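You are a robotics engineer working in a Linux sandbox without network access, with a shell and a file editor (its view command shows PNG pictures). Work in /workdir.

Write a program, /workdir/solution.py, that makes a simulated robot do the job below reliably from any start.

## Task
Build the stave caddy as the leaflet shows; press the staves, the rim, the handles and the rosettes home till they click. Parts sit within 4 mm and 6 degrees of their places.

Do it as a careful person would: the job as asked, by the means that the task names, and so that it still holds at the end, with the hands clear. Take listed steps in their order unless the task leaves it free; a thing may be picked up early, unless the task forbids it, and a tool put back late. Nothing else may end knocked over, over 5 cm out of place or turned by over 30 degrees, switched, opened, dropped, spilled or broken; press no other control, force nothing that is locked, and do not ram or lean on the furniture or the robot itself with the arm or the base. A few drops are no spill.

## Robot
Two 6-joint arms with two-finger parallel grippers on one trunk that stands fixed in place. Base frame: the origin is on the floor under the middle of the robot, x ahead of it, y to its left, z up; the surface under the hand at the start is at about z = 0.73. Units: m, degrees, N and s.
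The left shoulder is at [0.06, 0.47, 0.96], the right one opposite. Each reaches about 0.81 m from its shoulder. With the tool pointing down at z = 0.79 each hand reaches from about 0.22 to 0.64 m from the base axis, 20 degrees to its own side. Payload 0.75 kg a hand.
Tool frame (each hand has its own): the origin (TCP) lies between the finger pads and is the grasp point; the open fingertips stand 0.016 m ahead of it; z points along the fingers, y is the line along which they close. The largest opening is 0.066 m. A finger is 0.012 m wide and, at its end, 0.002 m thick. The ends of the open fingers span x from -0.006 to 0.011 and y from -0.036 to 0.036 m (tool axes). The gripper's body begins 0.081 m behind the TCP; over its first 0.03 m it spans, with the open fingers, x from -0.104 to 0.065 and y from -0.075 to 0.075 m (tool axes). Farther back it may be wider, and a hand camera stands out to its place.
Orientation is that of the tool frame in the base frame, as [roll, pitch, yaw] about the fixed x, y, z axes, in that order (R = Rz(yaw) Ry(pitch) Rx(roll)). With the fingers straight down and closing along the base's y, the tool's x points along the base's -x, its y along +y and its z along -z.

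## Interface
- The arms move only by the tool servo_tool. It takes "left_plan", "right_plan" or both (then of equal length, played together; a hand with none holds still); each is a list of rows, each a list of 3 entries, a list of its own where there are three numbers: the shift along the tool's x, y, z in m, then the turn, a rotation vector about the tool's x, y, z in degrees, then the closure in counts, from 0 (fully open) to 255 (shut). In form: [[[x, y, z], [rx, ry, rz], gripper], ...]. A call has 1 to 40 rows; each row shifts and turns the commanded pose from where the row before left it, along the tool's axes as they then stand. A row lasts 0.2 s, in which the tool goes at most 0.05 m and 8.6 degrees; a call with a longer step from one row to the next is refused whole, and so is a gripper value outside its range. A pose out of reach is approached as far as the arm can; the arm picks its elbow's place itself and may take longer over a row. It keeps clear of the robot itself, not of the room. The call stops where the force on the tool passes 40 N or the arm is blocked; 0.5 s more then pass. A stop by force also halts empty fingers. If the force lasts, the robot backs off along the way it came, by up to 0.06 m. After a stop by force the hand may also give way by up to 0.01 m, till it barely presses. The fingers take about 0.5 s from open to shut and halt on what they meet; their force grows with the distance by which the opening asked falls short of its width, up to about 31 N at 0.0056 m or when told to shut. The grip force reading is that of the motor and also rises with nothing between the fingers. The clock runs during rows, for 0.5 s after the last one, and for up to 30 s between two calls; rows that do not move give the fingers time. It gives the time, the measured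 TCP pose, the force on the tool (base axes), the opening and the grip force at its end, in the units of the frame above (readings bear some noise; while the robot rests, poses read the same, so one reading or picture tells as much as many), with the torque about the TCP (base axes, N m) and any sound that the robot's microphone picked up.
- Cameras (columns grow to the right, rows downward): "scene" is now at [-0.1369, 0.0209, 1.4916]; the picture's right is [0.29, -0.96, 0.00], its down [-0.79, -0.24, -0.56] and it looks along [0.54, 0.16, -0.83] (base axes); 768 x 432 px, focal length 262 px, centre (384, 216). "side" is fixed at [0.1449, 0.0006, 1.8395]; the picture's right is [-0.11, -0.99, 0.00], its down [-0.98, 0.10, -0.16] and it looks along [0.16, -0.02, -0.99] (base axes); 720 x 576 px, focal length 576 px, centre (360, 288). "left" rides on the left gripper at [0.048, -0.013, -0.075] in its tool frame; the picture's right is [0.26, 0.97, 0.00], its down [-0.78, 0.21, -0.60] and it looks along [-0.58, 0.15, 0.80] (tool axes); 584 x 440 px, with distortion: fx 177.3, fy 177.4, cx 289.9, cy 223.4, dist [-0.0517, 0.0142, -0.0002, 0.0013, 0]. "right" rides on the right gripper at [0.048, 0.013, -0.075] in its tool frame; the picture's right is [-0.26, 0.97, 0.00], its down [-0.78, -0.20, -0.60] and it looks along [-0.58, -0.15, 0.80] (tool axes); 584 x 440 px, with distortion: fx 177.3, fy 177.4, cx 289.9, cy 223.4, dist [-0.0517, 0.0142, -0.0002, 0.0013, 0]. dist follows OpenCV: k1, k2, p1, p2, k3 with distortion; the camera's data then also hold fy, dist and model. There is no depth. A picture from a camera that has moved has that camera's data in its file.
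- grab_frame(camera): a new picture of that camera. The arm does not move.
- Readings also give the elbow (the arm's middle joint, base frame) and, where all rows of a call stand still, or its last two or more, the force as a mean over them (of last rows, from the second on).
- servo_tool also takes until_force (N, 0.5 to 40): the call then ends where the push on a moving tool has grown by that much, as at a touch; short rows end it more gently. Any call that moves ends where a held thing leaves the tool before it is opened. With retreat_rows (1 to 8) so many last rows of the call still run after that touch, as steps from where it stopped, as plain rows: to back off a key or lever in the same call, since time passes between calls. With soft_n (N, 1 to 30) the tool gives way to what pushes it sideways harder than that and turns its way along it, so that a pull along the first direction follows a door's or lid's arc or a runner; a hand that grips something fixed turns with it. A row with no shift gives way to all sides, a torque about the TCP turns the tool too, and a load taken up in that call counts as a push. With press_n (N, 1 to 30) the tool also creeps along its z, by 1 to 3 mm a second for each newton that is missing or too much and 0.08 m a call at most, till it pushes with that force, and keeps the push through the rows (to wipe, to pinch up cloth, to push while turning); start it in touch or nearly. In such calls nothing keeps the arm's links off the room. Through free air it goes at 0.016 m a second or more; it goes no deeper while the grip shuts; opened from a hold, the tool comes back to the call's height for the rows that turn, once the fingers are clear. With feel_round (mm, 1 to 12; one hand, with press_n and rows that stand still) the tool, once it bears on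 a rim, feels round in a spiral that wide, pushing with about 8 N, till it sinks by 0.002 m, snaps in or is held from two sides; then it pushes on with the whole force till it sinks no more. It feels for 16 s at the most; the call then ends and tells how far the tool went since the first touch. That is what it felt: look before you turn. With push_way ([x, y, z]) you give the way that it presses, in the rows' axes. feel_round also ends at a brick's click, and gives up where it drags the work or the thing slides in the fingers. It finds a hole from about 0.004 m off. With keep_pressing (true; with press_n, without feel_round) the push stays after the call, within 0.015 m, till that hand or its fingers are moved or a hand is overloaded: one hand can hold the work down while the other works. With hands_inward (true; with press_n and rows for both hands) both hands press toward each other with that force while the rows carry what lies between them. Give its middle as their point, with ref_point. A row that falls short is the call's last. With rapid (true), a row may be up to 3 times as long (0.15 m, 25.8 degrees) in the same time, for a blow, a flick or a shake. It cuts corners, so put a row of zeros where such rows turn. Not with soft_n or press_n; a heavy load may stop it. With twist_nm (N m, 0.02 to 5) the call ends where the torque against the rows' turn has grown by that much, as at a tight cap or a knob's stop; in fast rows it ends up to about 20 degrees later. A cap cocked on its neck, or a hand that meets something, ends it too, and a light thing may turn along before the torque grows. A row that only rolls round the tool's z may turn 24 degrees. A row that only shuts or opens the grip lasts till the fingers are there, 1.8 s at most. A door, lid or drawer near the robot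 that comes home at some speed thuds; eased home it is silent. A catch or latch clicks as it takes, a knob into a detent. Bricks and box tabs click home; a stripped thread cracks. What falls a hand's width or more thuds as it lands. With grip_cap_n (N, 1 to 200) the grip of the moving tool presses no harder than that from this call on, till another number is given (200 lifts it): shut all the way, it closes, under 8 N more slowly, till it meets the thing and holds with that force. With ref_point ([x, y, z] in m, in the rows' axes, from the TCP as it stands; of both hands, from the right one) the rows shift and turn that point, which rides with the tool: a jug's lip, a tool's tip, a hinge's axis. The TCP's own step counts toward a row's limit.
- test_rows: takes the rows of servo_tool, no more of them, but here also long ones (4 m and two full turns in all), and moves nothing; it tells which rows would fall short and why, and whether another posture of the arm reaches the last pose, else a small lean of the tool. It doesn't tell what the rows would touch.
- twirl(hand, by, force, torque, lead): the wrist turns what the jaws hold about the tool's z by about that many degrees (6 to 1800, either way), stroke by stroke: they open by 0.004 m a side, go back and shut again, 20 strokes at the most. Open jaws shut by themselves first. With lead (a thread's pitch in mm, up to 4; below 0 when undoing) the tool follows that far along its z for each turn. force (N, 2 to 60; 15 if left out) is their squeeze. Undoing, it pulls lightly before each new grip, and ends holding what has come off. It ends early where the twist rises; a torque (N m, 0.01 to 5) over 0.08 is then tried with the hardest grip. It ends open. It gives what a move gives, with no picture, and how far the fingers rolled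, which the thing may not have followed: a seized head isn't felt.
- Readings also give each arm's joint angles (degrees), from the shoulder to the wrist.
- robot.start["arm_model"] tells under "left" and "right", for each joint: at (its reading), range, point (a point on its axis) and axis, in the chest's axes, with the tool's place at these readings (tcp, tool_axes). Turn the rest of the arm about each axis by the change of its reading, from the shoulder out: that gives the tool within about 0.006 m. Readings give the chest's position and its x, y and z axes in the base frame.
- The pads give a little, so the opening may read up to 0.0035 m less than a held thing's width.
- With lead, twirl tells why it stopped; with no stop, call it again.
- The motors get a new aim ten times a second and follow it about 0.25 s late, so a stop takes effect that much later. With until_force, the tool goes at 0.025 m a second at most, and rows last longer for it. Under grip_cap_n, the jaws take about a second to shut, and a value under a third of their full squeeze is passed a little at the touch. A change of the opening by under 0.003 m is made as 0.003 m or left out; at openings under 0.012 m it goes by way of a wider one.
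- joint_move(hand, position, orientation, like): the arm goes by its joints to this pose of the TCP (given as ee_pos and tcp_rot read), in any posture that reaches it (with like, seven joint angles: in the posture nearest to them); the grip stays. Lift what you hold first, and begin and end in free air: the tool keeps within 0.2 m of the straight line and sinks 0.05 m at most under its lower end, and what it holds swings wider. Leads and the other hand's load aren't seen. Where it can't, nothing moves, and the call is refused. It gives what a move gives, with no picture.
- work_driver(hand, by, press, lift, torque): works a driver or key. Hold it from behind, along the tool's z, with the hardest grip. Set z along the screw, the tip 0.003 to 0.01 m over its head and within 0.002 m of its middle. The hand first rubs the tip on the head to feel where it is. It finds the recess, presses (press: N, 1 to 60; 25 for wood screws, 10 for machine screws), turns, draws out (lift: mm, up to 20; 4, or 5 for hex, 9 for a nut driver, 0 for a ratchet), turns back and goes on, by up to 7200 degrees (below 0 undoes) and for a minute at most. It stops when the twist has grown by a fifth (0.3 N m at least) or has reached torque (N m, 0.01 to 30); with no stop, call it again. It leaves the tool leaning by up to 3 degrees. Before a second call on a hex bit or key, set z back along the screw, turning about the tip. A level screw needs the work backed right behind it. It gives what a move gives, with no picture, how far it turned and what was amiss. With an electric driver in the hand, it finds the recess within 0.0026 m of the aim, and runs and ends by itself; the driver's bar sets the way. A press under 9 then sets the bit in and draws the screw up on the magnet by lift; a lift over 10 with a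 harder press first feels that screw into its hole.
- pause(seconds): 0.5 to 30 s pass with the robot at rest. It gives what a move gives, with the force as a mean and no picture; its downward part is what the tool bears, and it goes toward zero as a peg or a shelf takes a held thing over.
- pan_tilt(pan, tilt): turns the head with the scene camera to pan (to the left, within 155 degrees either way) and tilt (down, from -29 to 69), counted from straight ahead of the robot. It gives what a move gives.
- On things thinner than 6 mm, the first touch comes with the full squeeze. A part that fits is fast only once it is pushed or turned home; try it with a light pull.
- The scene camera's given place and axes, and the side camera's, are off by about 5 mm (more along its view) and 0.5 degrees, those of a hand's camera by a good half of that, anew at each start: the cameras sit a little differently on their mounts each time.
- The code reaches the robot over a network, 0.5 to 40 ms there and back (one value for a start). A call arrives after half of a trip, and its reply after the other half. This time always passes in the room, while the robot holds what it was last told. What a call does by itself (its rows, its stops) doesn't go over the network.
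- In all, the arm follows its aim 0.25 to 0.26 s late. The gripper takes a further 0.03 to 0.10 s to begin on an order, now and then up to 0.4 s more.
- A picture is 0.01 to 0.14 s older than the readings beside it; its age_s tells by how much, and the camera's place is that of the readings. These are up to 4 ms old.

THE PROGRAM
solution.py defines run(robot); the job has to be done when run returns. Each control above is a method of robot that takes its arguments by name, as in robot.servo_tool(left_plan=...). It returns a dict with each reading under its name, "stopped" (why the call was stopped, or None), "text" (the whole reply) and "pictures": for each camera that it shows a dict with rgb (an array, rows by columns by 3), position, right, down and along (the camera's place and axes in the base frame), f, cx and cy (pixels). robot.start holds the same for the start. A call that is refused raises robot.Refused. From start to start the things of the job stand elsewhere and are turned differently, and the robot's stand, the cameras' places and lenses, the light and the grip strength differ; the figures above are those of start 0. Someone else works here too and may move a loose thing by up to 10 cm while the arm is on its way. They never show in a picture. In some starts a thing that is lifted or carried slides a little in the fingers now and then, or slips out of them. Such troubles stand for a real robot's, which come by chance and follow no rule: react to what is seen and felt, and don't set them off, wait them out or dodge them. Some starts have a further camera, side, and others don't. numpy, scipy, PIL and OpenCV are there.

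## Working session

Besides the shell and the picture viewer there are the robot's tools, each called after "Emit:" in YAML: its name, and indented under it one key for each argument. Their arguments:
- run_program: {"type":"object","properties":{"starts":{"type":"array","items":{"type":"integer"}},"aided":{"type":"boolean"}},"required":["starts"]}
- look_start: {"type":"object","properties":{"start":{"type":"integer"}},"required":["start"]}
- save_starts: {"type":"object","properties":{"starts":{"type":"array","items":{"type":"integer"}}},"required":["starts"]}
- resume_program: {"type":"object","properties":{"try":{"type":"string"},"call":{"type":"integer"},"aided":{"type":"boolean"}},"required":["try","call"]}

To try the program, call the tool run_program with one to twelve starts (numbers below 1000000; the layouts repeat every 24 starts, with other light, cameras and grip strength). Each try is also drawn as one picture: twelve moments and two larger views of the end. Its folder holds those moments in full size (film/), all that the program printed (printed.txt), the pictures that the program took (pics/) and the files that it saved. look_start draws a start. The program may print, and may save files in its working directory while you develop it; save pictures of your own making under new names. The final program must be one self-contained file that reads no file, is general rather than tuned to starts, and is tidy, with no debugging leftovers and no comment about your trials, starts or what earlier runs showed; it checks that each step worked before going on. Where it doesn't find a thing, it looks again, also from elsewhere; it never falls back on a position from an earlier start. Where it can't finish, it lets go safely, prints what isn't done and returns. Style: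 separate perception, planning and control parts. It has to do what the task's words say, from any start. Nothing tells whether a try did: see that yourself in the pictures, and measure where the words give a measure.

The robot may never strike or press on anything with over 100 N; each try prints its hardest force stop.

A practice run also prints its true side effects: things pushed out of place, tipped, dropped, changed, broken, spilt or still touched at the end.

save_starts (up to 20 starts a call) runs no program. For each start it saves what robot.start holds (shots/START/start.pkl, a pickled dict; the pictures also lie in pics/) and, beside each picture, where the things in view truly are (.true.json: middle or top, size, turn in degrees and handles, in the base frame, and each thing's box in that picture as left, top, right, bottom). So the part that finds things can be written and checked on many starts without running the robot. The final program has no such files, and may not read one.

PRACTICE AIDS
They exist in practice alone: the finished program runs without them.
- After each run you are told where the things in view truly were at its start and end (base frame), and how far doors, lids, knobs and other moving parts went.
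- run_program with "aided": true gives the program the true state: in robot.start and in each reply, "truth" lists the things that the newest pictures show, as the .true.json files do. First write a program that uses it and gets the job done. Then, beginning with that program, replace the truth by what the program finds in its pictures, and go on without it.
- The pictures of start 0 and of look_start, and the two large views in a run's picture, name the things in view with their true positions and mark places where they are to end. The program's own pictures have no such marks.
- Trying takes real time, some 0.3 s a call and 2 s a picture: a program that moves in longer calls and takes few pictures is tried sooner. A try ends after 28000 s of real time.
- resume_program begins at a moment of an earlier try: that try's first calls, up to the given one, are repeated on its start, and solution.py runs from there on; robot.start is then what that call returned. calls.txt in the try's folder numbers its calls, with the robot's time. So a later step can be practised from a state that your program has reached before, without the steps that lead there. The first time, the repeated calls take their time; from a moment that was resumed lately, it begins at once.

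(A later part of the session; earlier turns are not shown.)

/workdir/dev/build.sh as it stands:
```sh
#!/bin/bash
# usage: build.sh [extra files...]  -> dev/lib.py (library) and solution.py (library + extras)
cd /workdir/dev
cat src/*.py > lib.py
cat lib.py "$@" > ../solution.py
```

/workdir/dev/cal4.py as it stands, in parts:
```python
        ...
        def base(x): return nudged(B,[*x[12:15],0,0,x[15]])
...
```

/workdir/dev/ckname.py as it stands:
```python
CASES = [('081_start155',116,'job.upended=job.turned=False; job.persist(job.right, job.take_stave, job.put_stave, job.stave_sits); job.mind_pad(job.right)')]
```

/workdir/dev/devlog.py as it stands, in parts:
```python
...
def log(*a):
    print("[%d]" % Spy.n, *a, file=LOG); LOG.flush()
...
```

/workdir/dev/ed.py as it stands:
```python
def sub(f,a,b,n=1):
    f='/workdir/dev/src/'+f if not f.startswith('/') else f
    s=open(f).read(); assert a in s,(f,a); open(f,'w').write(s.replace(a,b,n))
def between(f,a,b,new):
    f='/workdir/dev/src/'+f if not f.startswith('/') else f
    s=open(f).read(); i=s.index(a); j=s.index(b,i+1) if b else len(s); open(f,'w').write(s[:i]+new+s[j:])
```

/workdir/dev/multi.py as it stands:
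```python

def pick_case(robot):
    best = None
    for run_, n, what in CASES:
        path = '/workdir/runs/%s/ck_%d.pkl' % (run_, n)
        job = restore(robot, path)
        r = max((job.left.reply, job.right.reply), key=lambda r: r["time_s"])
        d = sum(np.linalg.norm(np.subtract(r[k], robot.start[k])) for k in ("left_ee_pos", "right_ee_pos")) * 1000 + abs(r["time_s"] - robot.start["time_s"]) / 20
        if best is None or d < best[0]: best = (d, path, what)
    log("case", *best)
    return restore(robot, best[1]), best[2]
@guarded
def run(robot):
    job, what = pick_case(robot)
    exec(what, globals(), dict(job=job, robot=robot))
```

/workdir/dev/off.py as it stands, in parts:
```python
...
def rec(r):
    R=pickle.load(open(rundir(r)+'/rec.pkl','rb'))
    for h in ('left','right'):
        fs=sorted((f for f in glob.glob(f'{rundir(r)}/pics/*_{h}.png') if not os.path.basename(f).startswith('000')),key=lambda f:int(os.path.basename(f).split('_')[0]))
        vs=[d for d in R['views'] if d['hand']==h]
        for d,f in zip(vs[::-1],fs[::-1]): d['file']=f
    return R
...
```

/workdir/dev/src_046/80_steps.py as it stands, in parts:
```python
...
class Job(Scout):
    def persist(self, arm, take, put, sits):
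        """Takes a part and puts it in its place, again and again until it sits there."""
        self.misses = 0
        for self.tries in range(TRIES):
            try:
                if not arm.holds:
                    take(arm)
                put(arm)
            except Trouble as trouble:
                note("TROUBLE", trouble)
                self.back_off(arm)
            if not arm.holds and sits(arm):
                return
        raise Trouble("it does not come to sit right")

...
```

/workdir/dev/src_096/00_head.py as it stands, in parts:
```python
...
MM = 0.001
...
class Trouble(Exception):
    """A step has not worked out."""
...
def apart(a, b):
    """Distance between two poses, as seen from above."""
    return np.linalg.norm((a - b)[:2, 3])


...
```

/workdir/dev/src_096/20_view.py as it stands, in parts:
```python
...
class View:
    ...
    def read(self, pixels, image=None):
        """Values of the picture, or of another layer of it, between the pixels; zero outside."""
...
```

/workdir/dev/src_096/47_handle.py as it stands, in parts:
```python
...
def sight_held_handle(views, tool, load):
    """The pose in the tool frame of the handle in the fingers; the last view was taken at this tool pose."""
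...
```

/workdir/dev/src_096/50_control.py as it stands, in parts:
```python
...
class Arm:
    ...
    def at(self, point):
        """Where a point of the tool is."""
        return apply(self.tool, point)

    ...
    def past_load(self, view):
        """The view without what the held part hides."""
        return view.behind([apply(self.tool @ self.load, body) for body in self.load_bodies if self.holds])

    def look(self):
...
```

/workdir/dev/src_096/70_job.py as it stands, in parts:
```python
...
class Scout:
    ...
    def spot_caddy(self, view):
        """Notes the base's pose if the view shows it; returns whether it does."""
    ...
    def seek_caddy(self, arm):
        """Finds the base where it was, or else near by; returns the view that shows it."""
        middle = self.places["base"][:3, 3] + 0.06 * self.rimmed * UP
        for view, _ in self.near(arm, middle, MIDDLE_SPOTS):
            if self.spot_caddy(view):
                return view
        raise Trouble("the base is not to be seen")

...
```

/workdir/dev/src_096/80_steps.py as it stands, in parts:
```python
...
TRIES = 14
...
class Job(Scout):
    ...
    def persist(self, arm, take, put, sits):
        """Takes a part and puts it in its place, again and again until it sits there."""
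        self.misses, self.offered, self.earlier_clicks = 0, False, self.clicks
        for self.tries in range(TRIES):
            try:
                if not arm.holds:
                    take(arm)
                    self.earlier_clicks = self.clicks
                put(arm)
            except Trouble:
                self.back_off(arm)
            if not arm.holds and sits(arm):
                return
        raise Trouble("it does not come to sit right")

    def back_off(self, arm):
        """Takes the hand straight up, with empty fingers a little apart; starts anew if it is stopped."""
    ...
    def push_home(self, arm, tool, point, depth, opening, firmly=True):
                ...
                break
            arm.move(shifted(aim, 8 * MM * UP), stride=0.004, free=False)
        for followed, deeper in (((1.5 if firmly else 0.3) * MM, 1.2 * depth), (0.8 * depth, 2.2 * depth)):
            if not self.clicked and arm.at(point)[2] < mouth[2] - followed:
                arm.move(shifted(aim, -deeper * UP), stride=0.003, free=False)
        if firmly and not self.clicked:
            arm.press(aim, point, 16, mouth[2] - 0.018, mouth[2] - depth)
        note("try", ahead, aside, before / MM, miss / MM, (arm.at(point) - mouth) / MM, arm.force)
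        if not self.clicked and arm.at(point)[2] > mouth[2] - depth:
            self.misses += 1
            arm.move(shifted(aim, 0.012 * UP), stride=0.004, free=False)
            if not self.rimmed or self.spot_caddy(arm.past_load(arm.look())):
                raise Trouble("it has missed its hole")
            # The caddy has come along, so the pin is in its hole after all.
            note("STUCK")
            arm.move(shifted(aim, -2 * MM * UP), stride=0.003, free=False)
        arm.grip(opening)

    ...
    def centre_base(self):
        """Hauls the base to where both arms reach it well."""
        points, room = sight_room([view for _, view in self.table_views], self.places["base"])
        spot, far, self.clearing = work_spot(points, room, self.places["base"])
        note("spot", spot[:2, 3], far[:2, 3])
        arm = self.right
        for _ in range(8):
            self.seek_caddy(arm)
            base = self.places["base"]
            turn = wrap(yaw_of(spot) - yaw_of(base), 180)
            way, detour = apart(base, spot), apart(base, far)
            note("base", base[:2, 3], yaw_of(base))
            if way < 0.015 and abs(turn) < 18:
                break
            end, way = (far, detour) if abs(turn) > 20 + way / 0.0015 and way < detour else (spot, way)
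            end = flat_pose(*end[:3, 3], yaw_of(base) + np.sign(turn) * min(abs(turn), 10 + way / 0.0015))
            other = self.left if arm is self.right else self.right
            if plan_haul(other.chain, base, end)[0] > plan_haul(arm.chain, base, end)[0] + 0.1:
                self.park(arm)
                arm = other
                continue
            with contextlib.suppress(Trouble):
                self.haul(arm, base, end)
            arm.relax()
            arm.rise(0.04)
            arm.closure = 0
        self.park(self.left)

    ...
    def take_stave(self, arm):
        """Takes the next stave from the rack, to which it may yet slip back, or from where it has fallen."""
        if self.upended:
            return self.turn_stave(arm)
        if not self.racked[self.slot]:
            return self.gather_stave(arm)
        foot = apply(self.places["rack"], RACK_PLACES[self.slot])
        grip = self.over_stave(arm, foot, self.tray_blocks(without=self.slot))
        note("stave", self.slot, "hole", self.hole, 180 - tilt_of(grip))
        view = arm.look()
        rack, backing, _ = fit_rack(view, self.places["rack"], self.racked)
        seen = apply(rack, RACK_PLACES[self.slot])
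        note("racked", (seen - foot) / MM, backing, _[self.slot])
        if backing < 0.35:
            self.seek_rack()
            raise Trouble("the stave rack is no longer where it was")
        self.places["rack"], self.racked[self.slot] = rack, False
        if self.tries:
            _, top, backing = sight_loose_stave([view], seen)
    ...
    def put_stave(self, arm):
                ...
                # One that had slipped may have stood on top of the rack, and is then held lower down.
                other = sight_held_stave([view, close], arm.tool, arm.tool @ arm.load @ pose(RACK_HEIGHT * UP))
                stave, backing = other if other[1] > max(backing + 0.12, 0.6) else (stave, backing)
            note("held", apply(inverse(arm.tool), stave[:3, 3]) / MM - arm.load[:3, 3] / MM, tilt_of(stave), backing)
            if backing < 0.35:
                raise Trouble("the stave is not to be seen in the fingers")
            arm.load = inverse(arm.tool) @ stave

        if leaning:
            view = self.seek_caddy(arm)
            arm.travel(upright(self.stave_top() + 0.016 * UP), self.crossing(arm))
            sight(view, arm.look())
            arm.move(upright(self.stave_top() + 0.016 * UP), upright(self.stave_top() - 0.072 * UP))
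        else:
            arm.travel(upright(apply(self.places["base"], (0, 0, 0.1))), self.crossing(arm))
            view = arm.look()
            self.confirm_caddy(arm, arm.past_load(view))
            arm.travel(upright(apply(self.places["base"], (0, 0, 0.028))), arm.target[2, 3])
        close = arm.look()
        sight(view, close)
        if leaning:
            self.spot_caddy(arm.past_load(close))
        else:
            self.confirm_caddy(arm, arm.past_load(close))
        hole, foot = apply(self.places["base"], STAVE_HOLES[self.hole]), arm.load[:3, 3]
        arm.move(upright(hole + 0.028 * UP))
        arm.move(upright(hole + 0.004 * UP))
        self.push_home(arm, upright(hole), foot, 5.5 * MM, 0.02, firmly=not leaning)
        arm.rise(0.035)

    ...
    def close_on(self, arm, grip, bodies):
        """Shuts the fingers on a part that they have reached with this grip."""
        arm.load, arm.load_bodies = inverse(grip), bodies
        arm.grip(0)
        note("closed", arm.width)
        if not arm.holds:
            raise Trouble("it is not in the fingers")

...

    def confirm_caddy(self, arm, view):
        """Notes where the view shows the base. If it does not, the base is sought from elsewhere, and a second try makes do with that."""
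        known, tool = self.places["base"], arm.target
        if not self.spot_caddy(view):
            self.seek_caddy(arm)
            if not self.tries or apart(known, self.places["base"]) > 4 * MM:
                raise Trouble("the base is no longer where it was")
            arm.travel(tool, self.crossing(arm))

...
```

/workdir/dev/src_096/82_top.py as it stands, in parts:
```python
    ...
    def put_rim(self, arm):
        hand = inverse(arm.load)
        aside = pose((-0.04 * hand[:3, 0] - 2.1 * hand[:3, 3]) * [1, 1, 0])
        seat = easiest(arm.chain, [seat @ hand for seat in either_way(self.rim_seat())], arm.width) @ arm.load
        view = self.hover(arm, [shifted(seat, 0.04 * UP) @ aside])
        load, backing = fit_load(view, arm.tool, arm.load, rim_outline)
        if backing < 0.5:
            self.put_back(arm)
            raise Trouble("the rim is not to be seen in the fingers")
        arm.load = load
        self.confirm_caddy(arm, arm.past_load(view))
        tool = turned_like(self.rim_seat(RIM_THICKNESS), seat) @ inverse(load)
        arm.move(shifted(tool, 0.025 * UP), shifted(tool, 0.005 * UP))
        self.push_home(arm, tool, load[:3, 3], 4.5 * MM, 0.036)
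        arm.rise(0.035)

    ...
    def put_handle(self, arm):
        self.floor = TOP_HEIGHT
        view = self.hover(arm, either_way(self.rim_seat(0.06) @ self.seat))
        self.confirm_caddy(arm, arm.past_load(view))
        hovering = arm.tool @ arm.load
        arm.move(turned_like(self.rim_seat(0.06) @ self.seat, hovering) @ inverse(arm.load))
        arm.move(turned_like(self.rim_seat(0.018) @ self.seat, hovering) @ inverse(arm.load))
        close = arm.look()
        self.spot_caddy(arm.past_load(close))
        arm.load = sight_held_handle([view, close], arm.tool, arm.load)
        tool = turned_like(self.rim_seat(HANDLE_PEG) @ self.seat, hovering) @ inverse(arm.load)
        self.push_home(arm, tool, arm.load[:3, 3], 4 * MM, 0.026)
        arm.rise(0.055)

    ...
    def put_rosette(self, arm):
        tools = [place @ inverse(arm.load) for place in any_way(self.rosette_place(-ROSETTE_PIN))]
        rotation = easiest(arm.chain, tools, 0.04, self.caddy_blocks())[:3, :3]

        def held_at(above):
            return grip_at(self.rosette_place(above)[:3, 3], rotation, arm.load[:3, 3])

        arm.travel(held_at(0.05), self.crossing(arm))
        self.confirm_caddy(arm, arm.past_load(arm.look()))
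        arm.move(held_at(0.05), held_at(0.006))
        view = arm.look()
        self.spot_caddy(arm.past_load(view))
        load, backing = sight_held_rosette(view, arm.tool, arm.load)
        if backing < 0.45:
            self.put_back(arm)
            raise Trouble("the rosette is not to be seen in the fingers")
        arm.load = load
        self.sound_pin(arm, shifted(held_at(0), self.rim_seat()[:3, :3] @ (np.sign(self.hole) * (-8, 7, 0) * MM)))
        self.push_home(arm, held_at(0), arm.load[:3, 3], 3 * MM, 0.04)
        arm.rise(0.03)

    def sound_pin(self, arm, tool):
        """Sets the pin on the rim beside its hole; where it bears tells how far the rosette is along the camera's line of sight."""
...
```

```bash
cd /workdir/dev; python - <<'E'
import glob,re,numpy as np
full=0
for f in sorted(glob.glob('/workdir/runs/0[5-9]*/log.txt')):
    st=None; L=open(f).read().splitlines(); out=[]
    full+= any('rosette grip' in l for l in L) and any('pad grip' in l for l in L)
    for i,l in enumerate(L):
        if not l.startswith('['): continue
        for k in ('rosette grip','handle grip','rim grip','band grip','pad grip','] stave '):
            if k in l: st=k.strip('] ').split()[0]
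        if '>>' in l and re.search(r'left the tool|thud',l): out.append('%s%s:%s'%(st,l[:l.index(']')+1],'slip' if 'left the' in l else 'thud'))
    if out: print(f.split('/')[3],*out[:8])
print(full)
E
sed -n 50,200p devlog.py; cat e32.py e30.py mres.sh
```

```text
050_start35 band[479]:slip
058_start27 stave[159]:thud stave[176]:thud stave[241]:thud stave[404]:thud
059_start32 stave[300]:thud stave[316]:slip
060_start44 stave[129]:thud stave[334]:thud
063_start45 stave[152]:thud stave[241]:thud
063_start47 stave[163]:thud stave[240]:thud stave[244]:thud
063_start51 stave[171]:thud stave[283]:thud
063_start52 stave[240]:thud stave[256]:thud
063_start54 stave[297]:thud stave[307]:thud
063_start58 stave[164]:thud stave[182]:thud stave[263]:thud
063_start62 stave[162]:thud stave[238]:thud
064_start65 band[680]:slip
071_start67 band[472]:thud
071_start70 band[764]:slip band[765]:slip
074_start90 stave[338]:slip stave[339]:thud
075_start100 band[500]:thud
075_start103 handle[811]:thud
075_start105 stave[283]:slip
075_start107 band[481]:slip
075_start97 band[566]:slip band[661]:slip band[793]:slip
078_start108 stave[228]:thud stave[415]:thud stave[686]:thud stave[816]:slip
078_start109 stave[181]:thud
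078_start111 stave[125]:thud stave[336]:thud
078_start112 stave[142]:thud
078_start114 stave[424]:thud stave[557]:thud
078_start115 stave[452]:thud
078_start116 pad[86]:slip stave[444]:thud
078_start117 stave[171]:thud stave[184]:thud
078_start118 stave[145]:thud stave[563]:thud stave[805]:thud
079_start121 stave[422]:slip
079_start124 band[495]:slip band[497]:thud band[529]:slip
079_start130 rosette[703]:slip
079_start131 band[573]:slip
081_start144 stave[142]:thud
081_start147 stave[149]:thud stave[595]:thud
081_start148 stave[132]:thud stave[322]:thud
081_start149 stave[129]:thud stave[163]:slip stave[262]:slip stave[387]:thud
081_start150 stave[110]:thud stave[338]:thud stave[619]:slip stave[776]:thud
081_start153 stave[135]:thud stave[343]:thud stave[451]:slip
081_start154 stave[174]:thud stave[619]:thud
081_start155 stave[108]:thud
087_start145 band[562]:slip band[584]:slip
087_start207 stave[158]:slip stave[243]:slip stave[298]:slip
087_start263 rim[579]:slip
087_start299 band[531]:slip
095_start156 stave[303]:thud
095_start157 stave[155]:thud stave[273]:thud stave[553]:thud
095_start158 stave[198]:thud
095_start159 stave[107]:thud stave[489]:thud
095_start160 stave[248]:thud stave[380]:thud
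095_start162 stave[101]:thud stave[674]:thud
095_start227 stave[130]:thud stave[515]:thud
096_start217 stave[406]:slip band[574]:slip
096_start223 stave[321]:slip
096_start298 band[441]:thud
71
        def find_class(self, m, n): return globals()[n] if n in globals() and isinstance(globals()[n], type) and not m.startswith(("numpy", "scipy")) else super().find_class(m, n)
    Spy.n = int(path.split("_")[-1][:-4])
    job = U(open(path, "rb")).load()
    for _, v in getattr(job, "table_views", []): v.rgb, v.free = v.rgb.astype(np.float32), v.free.astype(np.float32)
    fresh = Job(robot)
    for o, f in ((job, fresh), (job.left, fresh.left), (job.right, fresh.right)):
        for k, v in f.__dict__.items(): o.__dict__.setdefault(k, v)
    return job

def state(a, tag=""):
    T = a.tool; r = a.reply
    log(tag, "p", T[:3, 3] * 1000, "err", (T - a.target)[:3, 3] * 1000, "F", a.force, "w", round(a.width * 1000, 1), "side", a.side_push[:2])
def observe(arm, c, d=0.2, z=0.83):
    out = bearing(c - arm.chain.shoulder)
    for lean in range(70, 0, -3):
        T = pose(np.array([c[0], c[1], z]) - d * heading(out), hand_down(out, lean))
        if arm.chain.margin(T) > 0: break
    log("observer lean", lean)
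    arm.move(shifted(T, [0, 0, 0.05]), T)
def guarded(f):
    def run(robot):
        robot = Spy(robot)
        try: f(robot)
        except SystemError: log('END')
        except Exception:
            log(traceback.format_exc()); print(traceback.format_exc()[-120:])
        finally: save_rec()
    return run
def note(*w): log(*[round(float(x), 3) if isinstance(x, (float, np.floating)) else np.array(x) if isinstance(x, list) else x for x in w])
def _trouble(self, *a): Exception.__init__(self, *a); log("TROUBLE", *a)
Trouble.__init__ = _trouble
_tr = Trouble.__init__; LOST = [0]
def _trouble2(self, *a):
    _tr(self, *a); LOST[0] += "to be seen" in a[0] and "fingers" not in a[0]
    if LOST[0] > 3: raise SystemError
Trouble.__init__ = _trouble2
_sits = Job.band_sits
def band_sits(self, arm):
    r = _sits(self, arm)
    on = [t for t in things("band") if np.linalg.norm(t["centre"][:2] - self.places["base"][:2, 3]) < 0.04]
    if (on or Spy.truth) and things("base"):
        good = len(on) == self.layers + 1 and all(t["tilt"] < 4 and np.linalg.norm(np.subtract(t["centre"], things("base")[0]["centre"])[:2]) < 0.004 for t in on) and max(t["centre"][2] for t in on) < self.layer_height(1)
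        log("TRUTH", r, good, [(t["centre"], t["yaw"], t["tilt"]) for t in on[-1:]] if not good else "")
        if not good and len(on) > self.layers: checkpoint(self, "hung")
    return r
Job.band_sits = band_sits
_ck = checkpoint
def checkpoint(job, tag):
    if tag != "low": _ck(job, tag)
_back = Job.back_off
def back_off(self, arm):
    _back(self, arm); checkpoint(self, "trouble")
Job.back_off = back_off
_lay = Job.lay_pad
def lay_pad(self): checkpoint(self, "centred"); _lay(self); checkpoint(self, "pad")
Job.lay_pad = lay_pad
_rim = Job.fit_on_rim
def fit_on_rim(self): _rim(self); checkpoint(self, "rim")
Job.fit_on_rim = fit_on_rim
def lying(): return [(t["centre"], t["yaw"], t["tilt"]) for t in things("stave") if t["centre"][2] < 0.78 or t["tilt"] > 5]
_seek = Job.seek_stave
def seek_stave(self):
    checkpoint(self, "seek")
    try: return _seek(self)
    finally:
        b = things("base"); log("TRUTH lying", lying(), "offset", b and self.places["base"][:2, 3] - b[0]["centre"][:2])
Job.seek_stave = seek_stave
run = guarded(run)
#!/bin/bash
# usage: mres.sh "CASES list" [extra scripts]
cd /workdir/dev; echo "CASES = $1" > ckname.py; shift; ./build.sh devlog.py ckname.py "$@" multi.py && python -c "import lib"
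```

```bash
cd /workdir/dev; cat > /tmp/sl.py <<'E'
from off import *
for r,n in [('074_start90',338),('075_start105',283),('079_start121',422),('079_start130',703),('087_start207',158),('087_start207',243),('087_start207',298),('087_start263',579),('096_start217',406),('096_start223',321),('078_start116',86),('046_start46',86)]:
    C={c[0]:c for c in rec(r)['calls']}
    print(r,n,' | '.join('%.1f %s w%.0f'%(C[k][3]['time_s']-C[n][3]['time_s'],np.round(np.array(C[k][3]['right_ee_pos'])*1000).astype(int),C[k][3]['right_width']*1000) for k in range(n-3,n+1) if k in C and 'right_ee_pos' in C[k][3]))
E
./py /tmp/sl.py; grep -n "HANDLE" src/05_kit.py; sed -n 1,68p src/47_handle.py; sed -n '/^def handle_grips/,/^def /p;/^def best_transfer/,/^def /p;/^def ease(/,/^def /p;/^def rosette_grips/,/^def /p' src/60_plan.py
```

```text
074_start90 338 -5.0 [424 -16 823] w4 | -3.1 [423 -17 823] w4 | -1.4 [422 -19 823] w4 | 0.0 [411 -31 797] w0
075_start105 283 -5.7 [ 672 -277  827] w26 | -4.2 [ 671 -277  826] w8 | -2.2 [ 670 -278  849] w8 | 0.0 [ 601 -210  944] w0
079_start121 422 -5.9 [ 472 -352  826] w26 | -4.3 [ 473 -352  826] w8 | -2.4 [ 472 -350  852] w8 | 0.0 [ 396 -193  942] w0
079_start130 703 -5.9 [ 570 -361  768] w42 | -4.3 [ 571 -362  767] w24 | -2.4 [ 569 -362  797] w24 | 0.0 [ 504 -273  913] w0
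087_start207 158 -7.0 [ 577 -323  851] w8 | -2.3 [353 -18 937] w8 | 0.0 [353 -16 874] w0
087_start207 243 -4.7 [321 -52 829] w7 | -3.1 [321 -52 823] w7 | -1.0 [326 -57 821] w7 | 0.0 [328 -66 799] w0
087_start207 298 -7.0 [ 577 -372  851] w8 | -2.2 [350 -17 937] w8 | 0.0 [354 -14 874] w0
087_start263 579 -7.0 [ 325 -287  758] w40 | -5.5 [ 324 -288  758] w22 | -3.5 [ 325 -289  787] w22 | 0.0 [322 -29 924] w0
096_start217 406 -5.5 [ 471 -232  850] w7 | -1.7 [311  -4 935] w7 | 0.0 [315  -4 873] w0
096_start223 321 -4.7 [ 565 -334  840] w26 | -3.0 [ 565 -334  829] w26 | -1.5 [ 566 -334  828] w7 | 0.0 [ 565 -334  851] w0
078_start116 86 -6.1 [ 331 -511  756] w66 | -4.2 [ 331 -512  756] w57 | -2.3 [ 332 -511  776] w57 | 0.0 [ 330 -375  909] w52
046_start46 86 -5.5 [ 351 -435  757] w66 | -3.6 [ 351 -435  757] w57 | -1.6 [ 354 -435  777] w57 | 0.0 [ 347 -399  907] w52
38:HANDLE_HOLES = rectangle(54, 34)
40:RIM_HOLES = np.vstack([STAVE_HOLES, HANDLE_HOLES, ROSETTE_HOLES])
44:HANDLE_CORNERS = np.array([(39.8, 0, 3.3), (30.8, 0, 39), (-30.8, 0, 39), (-39.8, 0, 3.3)]) * MM
45:HANDLE_RADIUS, HANDLE_PEG, HANDLE_TOP = 4.2 * MM, 9 * MM, 43 * MM
46:HANDLE_BODY = np.vstack([rectangle(46, 6, -2), rectangle(36, 6, 45)])
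47:HANDLE_BARS = [np.vstack([cuboid(5, 5, -5, 5) + HANDLE_CORNERS[end] for end in (k - 1, k)]) for k in range(4)]
48:HANDLE_SEATS = [flat_pose(x * MM, 0, 0, 90) for x in (54, -54)]
58:SNAP_FITS = len(STAVE_HOLES) + 1 + len(HANDLE_SEATS) + len(ROSETTE_HOLES)
62:HANDLE_RACK, ROSETTE_RACK = flat_pose(-0.103, 0.082, 0, 0), flat_pose(-0.114, -0.0675, 0, 0)
63:HANDLE_SLOTS = [HANDLE_RACK @ flat_pose(0, y * MM, 12 * MM, 0) for y in (28, -28)]
64:HANDLE_RACK_HALF = 46 * MM, 40 * MM


def handle_outline(place, eye):
    """Points and tangents of a handle's outer outline, as seen from the eye."""
    corners = apply(place, HANDLE_CORNERS)
    bars = np.roll(corners, -1, 0) - corners
    rays = unit(corners - eye)
    facing = np.sign((eye - place[:3, 3]) @ place[:3, 1])
    sides = facing * unit(np.cross(bars, rays))
    straight = (corners + HANDLE_RADIUS * sides)[:, None] + np.linspace(0.05, 0.95, 12)[:, None] * bars[:, None]
    before = np.roll(sides, 1, 0)
    onward = facing * np.cross(rays, before)
    bends = np.arccos(np.clip((before * sides).sum(1), -1, 1))[:, None, None] * np.linspace(0.2, 0.8, 4)[:, None]
    outward = np.cos(bends) * before[:, None] + np.sin(bends) * onward[:, None]
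    points = np.concatenate([straight, corners[:, None] + HANDLE_RADIUS * outward], 1)
    tangents = np.concatenate([np.broadcast_to(unit(bars)[:, None], straight.shape), np.cross(rays[:, None], outward)], 1)
    return points.reshape(-1, 3), tangents.reshape(-1, 3)


def sight_held_handle(views, tool, load):
    """The pose in the tool frame of the handle in the fingers; the last view was taken at this tool pose."""
    views = [view.riding_with(views[-1]) for view in views]
    change, _ = fit_outline(views, lambda c, eye: handle_outline(tool @ nudged(load, c), eye), (3, 0.5, 1.5, 0.5, 0.7, 0.5),
                            reaches=(5, 3, 2, 1.5))
    note("held handle", change, support(_))
    # Its near corners are rounder than the model's, which makes it seem a little farther away.
    return nudged(load, change * [1, 0, 1, 0, 1, 0] - [0.9, 0, 0, 0, 0, 0])


def sight_handle_rack(view, rack):
    """How far the handles' rack is from where the stave rack's pose puts it, and the fit's support."""
    top = shifted(rack @ HANDLE_RACK, HANDLE_SLOTS[0][2, 3] * UP)
    sides, normals = box_sides(*HANDLE_RACK_HALF, 2 * MM, 24)
    view = view.behind([apply(rack @ slot, bar) for slot in HANDLE_SLOTS for bar in HANDLE_BARS])

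    def outline(change, eye):
        place = moved(top, change)
        return apply(place, sides), np.cross(UP, normals) @ place[:3, :3].T

    change, marks = fit_outline([view], outline, (3, 3, 0.3), reaches=(8, 5, 3, 1.5))
    return change * [MM, MM, 0], support(marks, 0.15)


def handle_shows(view, place):
    """The share of a handle's top that the view shows grey and wrapped."""
    top = apply(place, np.linspace(*HANDLE_CORNERS[1:3], 24))
    pixels = view.project(top[view.shows(top)])
    if len(pixels) < 8:
        return 0.0
    red, _, blue = view.read(pixels).T
    return np.mean((view.read(pixels, roughness(view)) > 0.4) & (blue > 0.68 * red))


def redness(view):
    if "red" not in view.cache:
        view.cache["red"] = np.log(view.rgb + 10) @ np.float32([100, -170, 70])
    return view.cache["red"]


def yarn_colours(view):
    return np.log(view.rgb + 10) @ np.float32([[150, 0], [-200, 60], [50, 0]])


def heart_outline(place):
    points, tangents = circles(HEART_TOP * UP, HEART_RADIUS, 24)
    return apply(place, points), tangents @ place[:3, :3].T


def ease(chain, tool, width, blocks=(), lift=0.0):
    """How well a pose suits the arm, also when lifted: up to 1 with reach and room to spare, below 0 without."""
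    reach = min(chain.margin(tool), chain.margin(shifted(tool, lift * UP)), 10) / 10
    if reach < -1:
        return reach - 10
    room = min(clearance(tool, width, blocks) / (6 * MM), 1)
    return 0.8 * min(reach, room) + 0.1 * (reach + room)


def best_transfer(chain, grips, width, starts, ends):
def best_transfer(chain, grips, width, starts, ends):
    """The easiest way to take a part from one place to another.

    grips are tool poses in the part's frame, each with a price. starts and ends each hold the part's
    poses that are as good as one another, the blocks there and the lift needed.
    Returns the ease, the grip and the part's poses at the start and at the end.
    """
    def choose(grip, places, blocks, lift):
        return max(((ease(chain, place @ grip, width, blocks, lift) - 0.05 * twist(chain, place @ grip), place) for place in places),
                   key=lambda choice: choice[0])

    best = (-np.inf,)
    for grip, price in grips:
        first, start = choose(grip, *starts)
        if 0.9 * first + 0.1 - price > best[0]:
            last, end = choose(grip, *ends)
            best = max(best, (0.8 * min(first, last) + 0.1 * (first + last) - price, grip, start, end), key=lambda plan: plan[0])
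    return best


def twist(chain, tool):
def handle_grips():
    """Grips of a handle's faces, with the fingertips just above its underside."""
    return [(grip_at(4 * MM * UP, hand_down(0, lean), lowest_corner(lean)), abs(lean) / 100) for lean in range(-24, 33, 8)]


def rosette_grips():
def rosette_grips():
    """Grips across a rosette's petals."""
    return [(grip_at((ROSETTE_PIN + 3 * MM) * UP, hand_down(0, lean), lowest_corner(lean) * [0.5, 0, 1]), abs(lean) / 100)
            for lean in range(-24, 33, 8)]


def overhead_grips(tilt):
```

```bash
cd /workdir/dev; cat > /tmp/e.py <<'E'
from ed import *
between("80_steps.py", "    def confirm_caddy(self, arm, view):", "            self.seek_caddy(arm)\n            if not self.tries or apart", '''    def confirm_caddy(self, arm, view, needed=True):
        """Notes where a view past the load shows the base.

        If a needed view does not show it, or if it seems to have moved (one hole is easily taken for the next),
        the base is sought from elsewhere, and a second try makes do with that.
        """
        known, tool = self.places["base"], arm.target
        seen = self.spot_caddy(arm.past_load(view))
        if (needed and not seen) or apart(known, self.places["base"]) > 0.012:
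''')
sub("80_steps.py", "            view = arm.look()\n            self.confirm_caddy(arm, arm.past_load(view))", "            view = arm.look()\n            self.confirm_caddy(arm, view)")
sub("80_steps.py", '''        if leaning:
            self.spot_caddy(arm.past_load(close))
        else:
            self.confirm_caddy(arm, arm.past_load(close))
''', '''        self.confirm_caddy(arm, close, needed=not leaning)
''')
sub("80_steps.py", "self.confirm_caddy(arm, arm.past_load(view))", "self.confirm_caddy(arm, view)")
sub("80_steps.py", '''        if not self.clicked and arm.at(point)[2] > mouth[2] - depth:
            self.misses += 1''', '''        sunk = mouth[2] - arm.at(point)[2]
        if not self.clicked and sunk < depth:
            self.misses += 1''')
sub("80_steps.py", "if not self.rimmed or self.spot_caddy(", "if not self.rimmed or sunk < 0.8 * MM or self.spot_caddy(")
sub("80_steps.py", '''        for self.tries in range(TRIES):
            try:''', '''        for self.tries in range(TRIES):
            reason = "the part does not come to sit right"
            try:''')
sub("80_steps.py", '''            except Trouble:
                self.back_off(arm)
            if not arm.holds and sits(arm):
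                return
        raise Trouble("it does not come to sit right")''', '''            except Trouble as trouble:
                reason = str(trouble)
                self.back_off(arm)
            if not arm.holds and sits(arm):
                return
        raise Trouble(reason)''')
sub("80_steps.py", '"it has missed its hole"', '"the part has missed its hole"')
sub("80_steps.py", '"it is not in the fingers"', '"the part is not in the fingers"')
sub("82_top.py", "        arm.load = load\n        self.confirm_caddy(arm, arm.past_load(view))", "        arm.load = load\n        self.confirm_caddy(arm, view)")
sub("82_top.py", "self.confirm_caddy(arm, arm.past_load(view))", "self.confirm_caddy(arm, view)")
sub("82_top.py", '''        self.spot_caddy(arm.past_load(close))
        arm.load = sight_held_handle([view, close], arm.tool, arm.load)
''', '''        arm.load = sight_held_handle([view, close], arm.tool, arm.load)
        self.confirm_caddy(arm, close, needed=False)
''')
sub("82_top.py", "self.confirm_caddy(arm, arm.past_load(arm.look()))", "self.confirm_caddy(arm, arm.look())")
sub("82_top.py", "        self.spot_caddy(arm.past_load(view))\n        load, backing = sight_held_rosette", "        load, backing = sight_held_rosette")
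sub("82_top.py", "        arm.load = load\n        self.sound_pin(", "        arm.load = load\n        self.confirm_caddy(arm, view, needed=False)\n        self.sound_pin(")
E
cat ed.py; python /tmp/e.py 2>&1 || PYTHONPATH=. python /tmp/e.py; diff -r src src_096; grep -n "def behind" -A14 src/20_view.py
```

```text
def sub(f,a,b,n=1):
    f='/workdir/dev/src/'+f if not f.startswith('/') else f
    s=open(f).read(); assert a in s,(f,a); open(f,'w').write(s.replace(a,b,n))
def between(f,a,b,new):
    f='/workdir/dev/src/'+f if not f.startswith('/') else f
    s=open(f).read(); i=s.index(a); j=s.index(b,i+1) if b else len(s); open(f,'w').write(s[:i]+new+s[j:])
Traceback (most recent call last):
  File "/tmp/e.py", line 1, in <module>
    from ed import *
ModuleNotFoundError: No module named 'ed'
diff -r src/80_steps.py src_096/80_steps.py
27d26
<             reason = "the part does not come to sit right"
33,34c32
<             except Trouble as trouble:
<                 reason = str(trouble)
---
>             except Trouble:
38c36
<         raise Trouble(reason)
---
>         raise Trouble("it does not come to sit right")
74,75c72
<         sunk = mouth[2] - arm.at(point)[2]
<         if not self.clicked and sunk < depth:
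---
>         if not self.clicked and arm.at(point)[2] > mouth[2] - depth:
78,79c75,76
<             if not self.rimmed or sunk < 0.8 * MM or self.spot_caddy(arm.past_load(arm.look())):
<                 raise Trouble("the part has missed its hole")
---
>             if not self.rimmed or self.spot_caddy(arm.past_load(arm.look())):
>                 raise Trouble("it has missed its hole")
439c436
<             self.confirm_caddy(arm, view)
---
>             self.confirm_caddy(arm, arm.past_load(view))
443c440,443
<         self.confirm_caddy(arm, close, needed=not leaning)
---
>         if leaning:
>             self.spot_caddy(arm.past_load(close))
>         else:
>             self.confirm_caddy(arm, arm.past_load(close))
558c558
<             raise Trouble("the part is not in the fingers")
---
>             raise Trouble("it is not in the fingers")
586,591c586,587
<     def confirm_caddy(self, arm, view, needed=True):
<         """Notes where a view past the load shows the base.
< 
<         If a needed view does not show it, or if it seems to have moved (one hole is easily taken for the next),
<         the base is sought from elsewhere, and a second try makes do with that.
<         """
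---
>     def confirm_caddy(self, arm, view):
>         """Notes where the view shows the base. If it does not, the base is sought from elsewhere, and a second try makes do with that."""
593,594c589
<         seen = self.spot_caddy(arm.past_load(view))
<         if (needed and not seen) or apart(known, self.places["base"]) > 0.012:
---
>         if not self.spot_caddy(view):
612c607
<             self.confirm_caddy(arm, view)
---
>             self.confirm_caddy(arm, arm.past_load(view))
diff -r src/82_top.py src_096/82_top.py
31c31
<         self.confirm_caddy(arm, view)
---
>         self.confirm_caddy(arm, arm.past_load(view))
94c94
<         self.confirm_caddy(arm, view)
---
>         self.confirm_caddy(arm, arm.past_load(view))
98a99
>         self.spot_caddy(arm.past_load(close))
100d100
<         self.confirm_caddy(arm, close, needed=False)
184c184
<         self.confirm_caddy(arm, arm.look())
---
>         self.confirm_caddy(arm, arm.past_load(arm.look()))
186a187
>         self.spot_caddy(arm.past_load(view))
192d192
<         self.confirm_caddy(arm, view, needed=False)
93:    def behind(self, bodies):
94-        """A copy of the view in which these convex bodies hide what lies behind them."""
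95-        view = copy.copy(self)
96-        view.free = self.free.copy()
97-        for corners in bodies:
98-            view.hide(corners)
99-        return view
100-
101-
102-def gauss_newton(residuals, start, rounds=6, step=1e-3):
103-    """Least squares for small, well-scaled problems; a step that overshoots is shortened."""
104-    x = np.array(start, float)
105-    for _ in range(rounds):
106-        r = residuals(x)
107-        jacobian = np.column_stack([(residuals(x + step * e) - r) / step for e in np.eye(len(x))])
```

```bash
cd /workdir/dev; cp -r src src_098; ./build.sh devlog.py e32.py e30.py; python -c "import ast;ast.parse(open('../solution.py').read())" && echo ok
```

```text
ok
```

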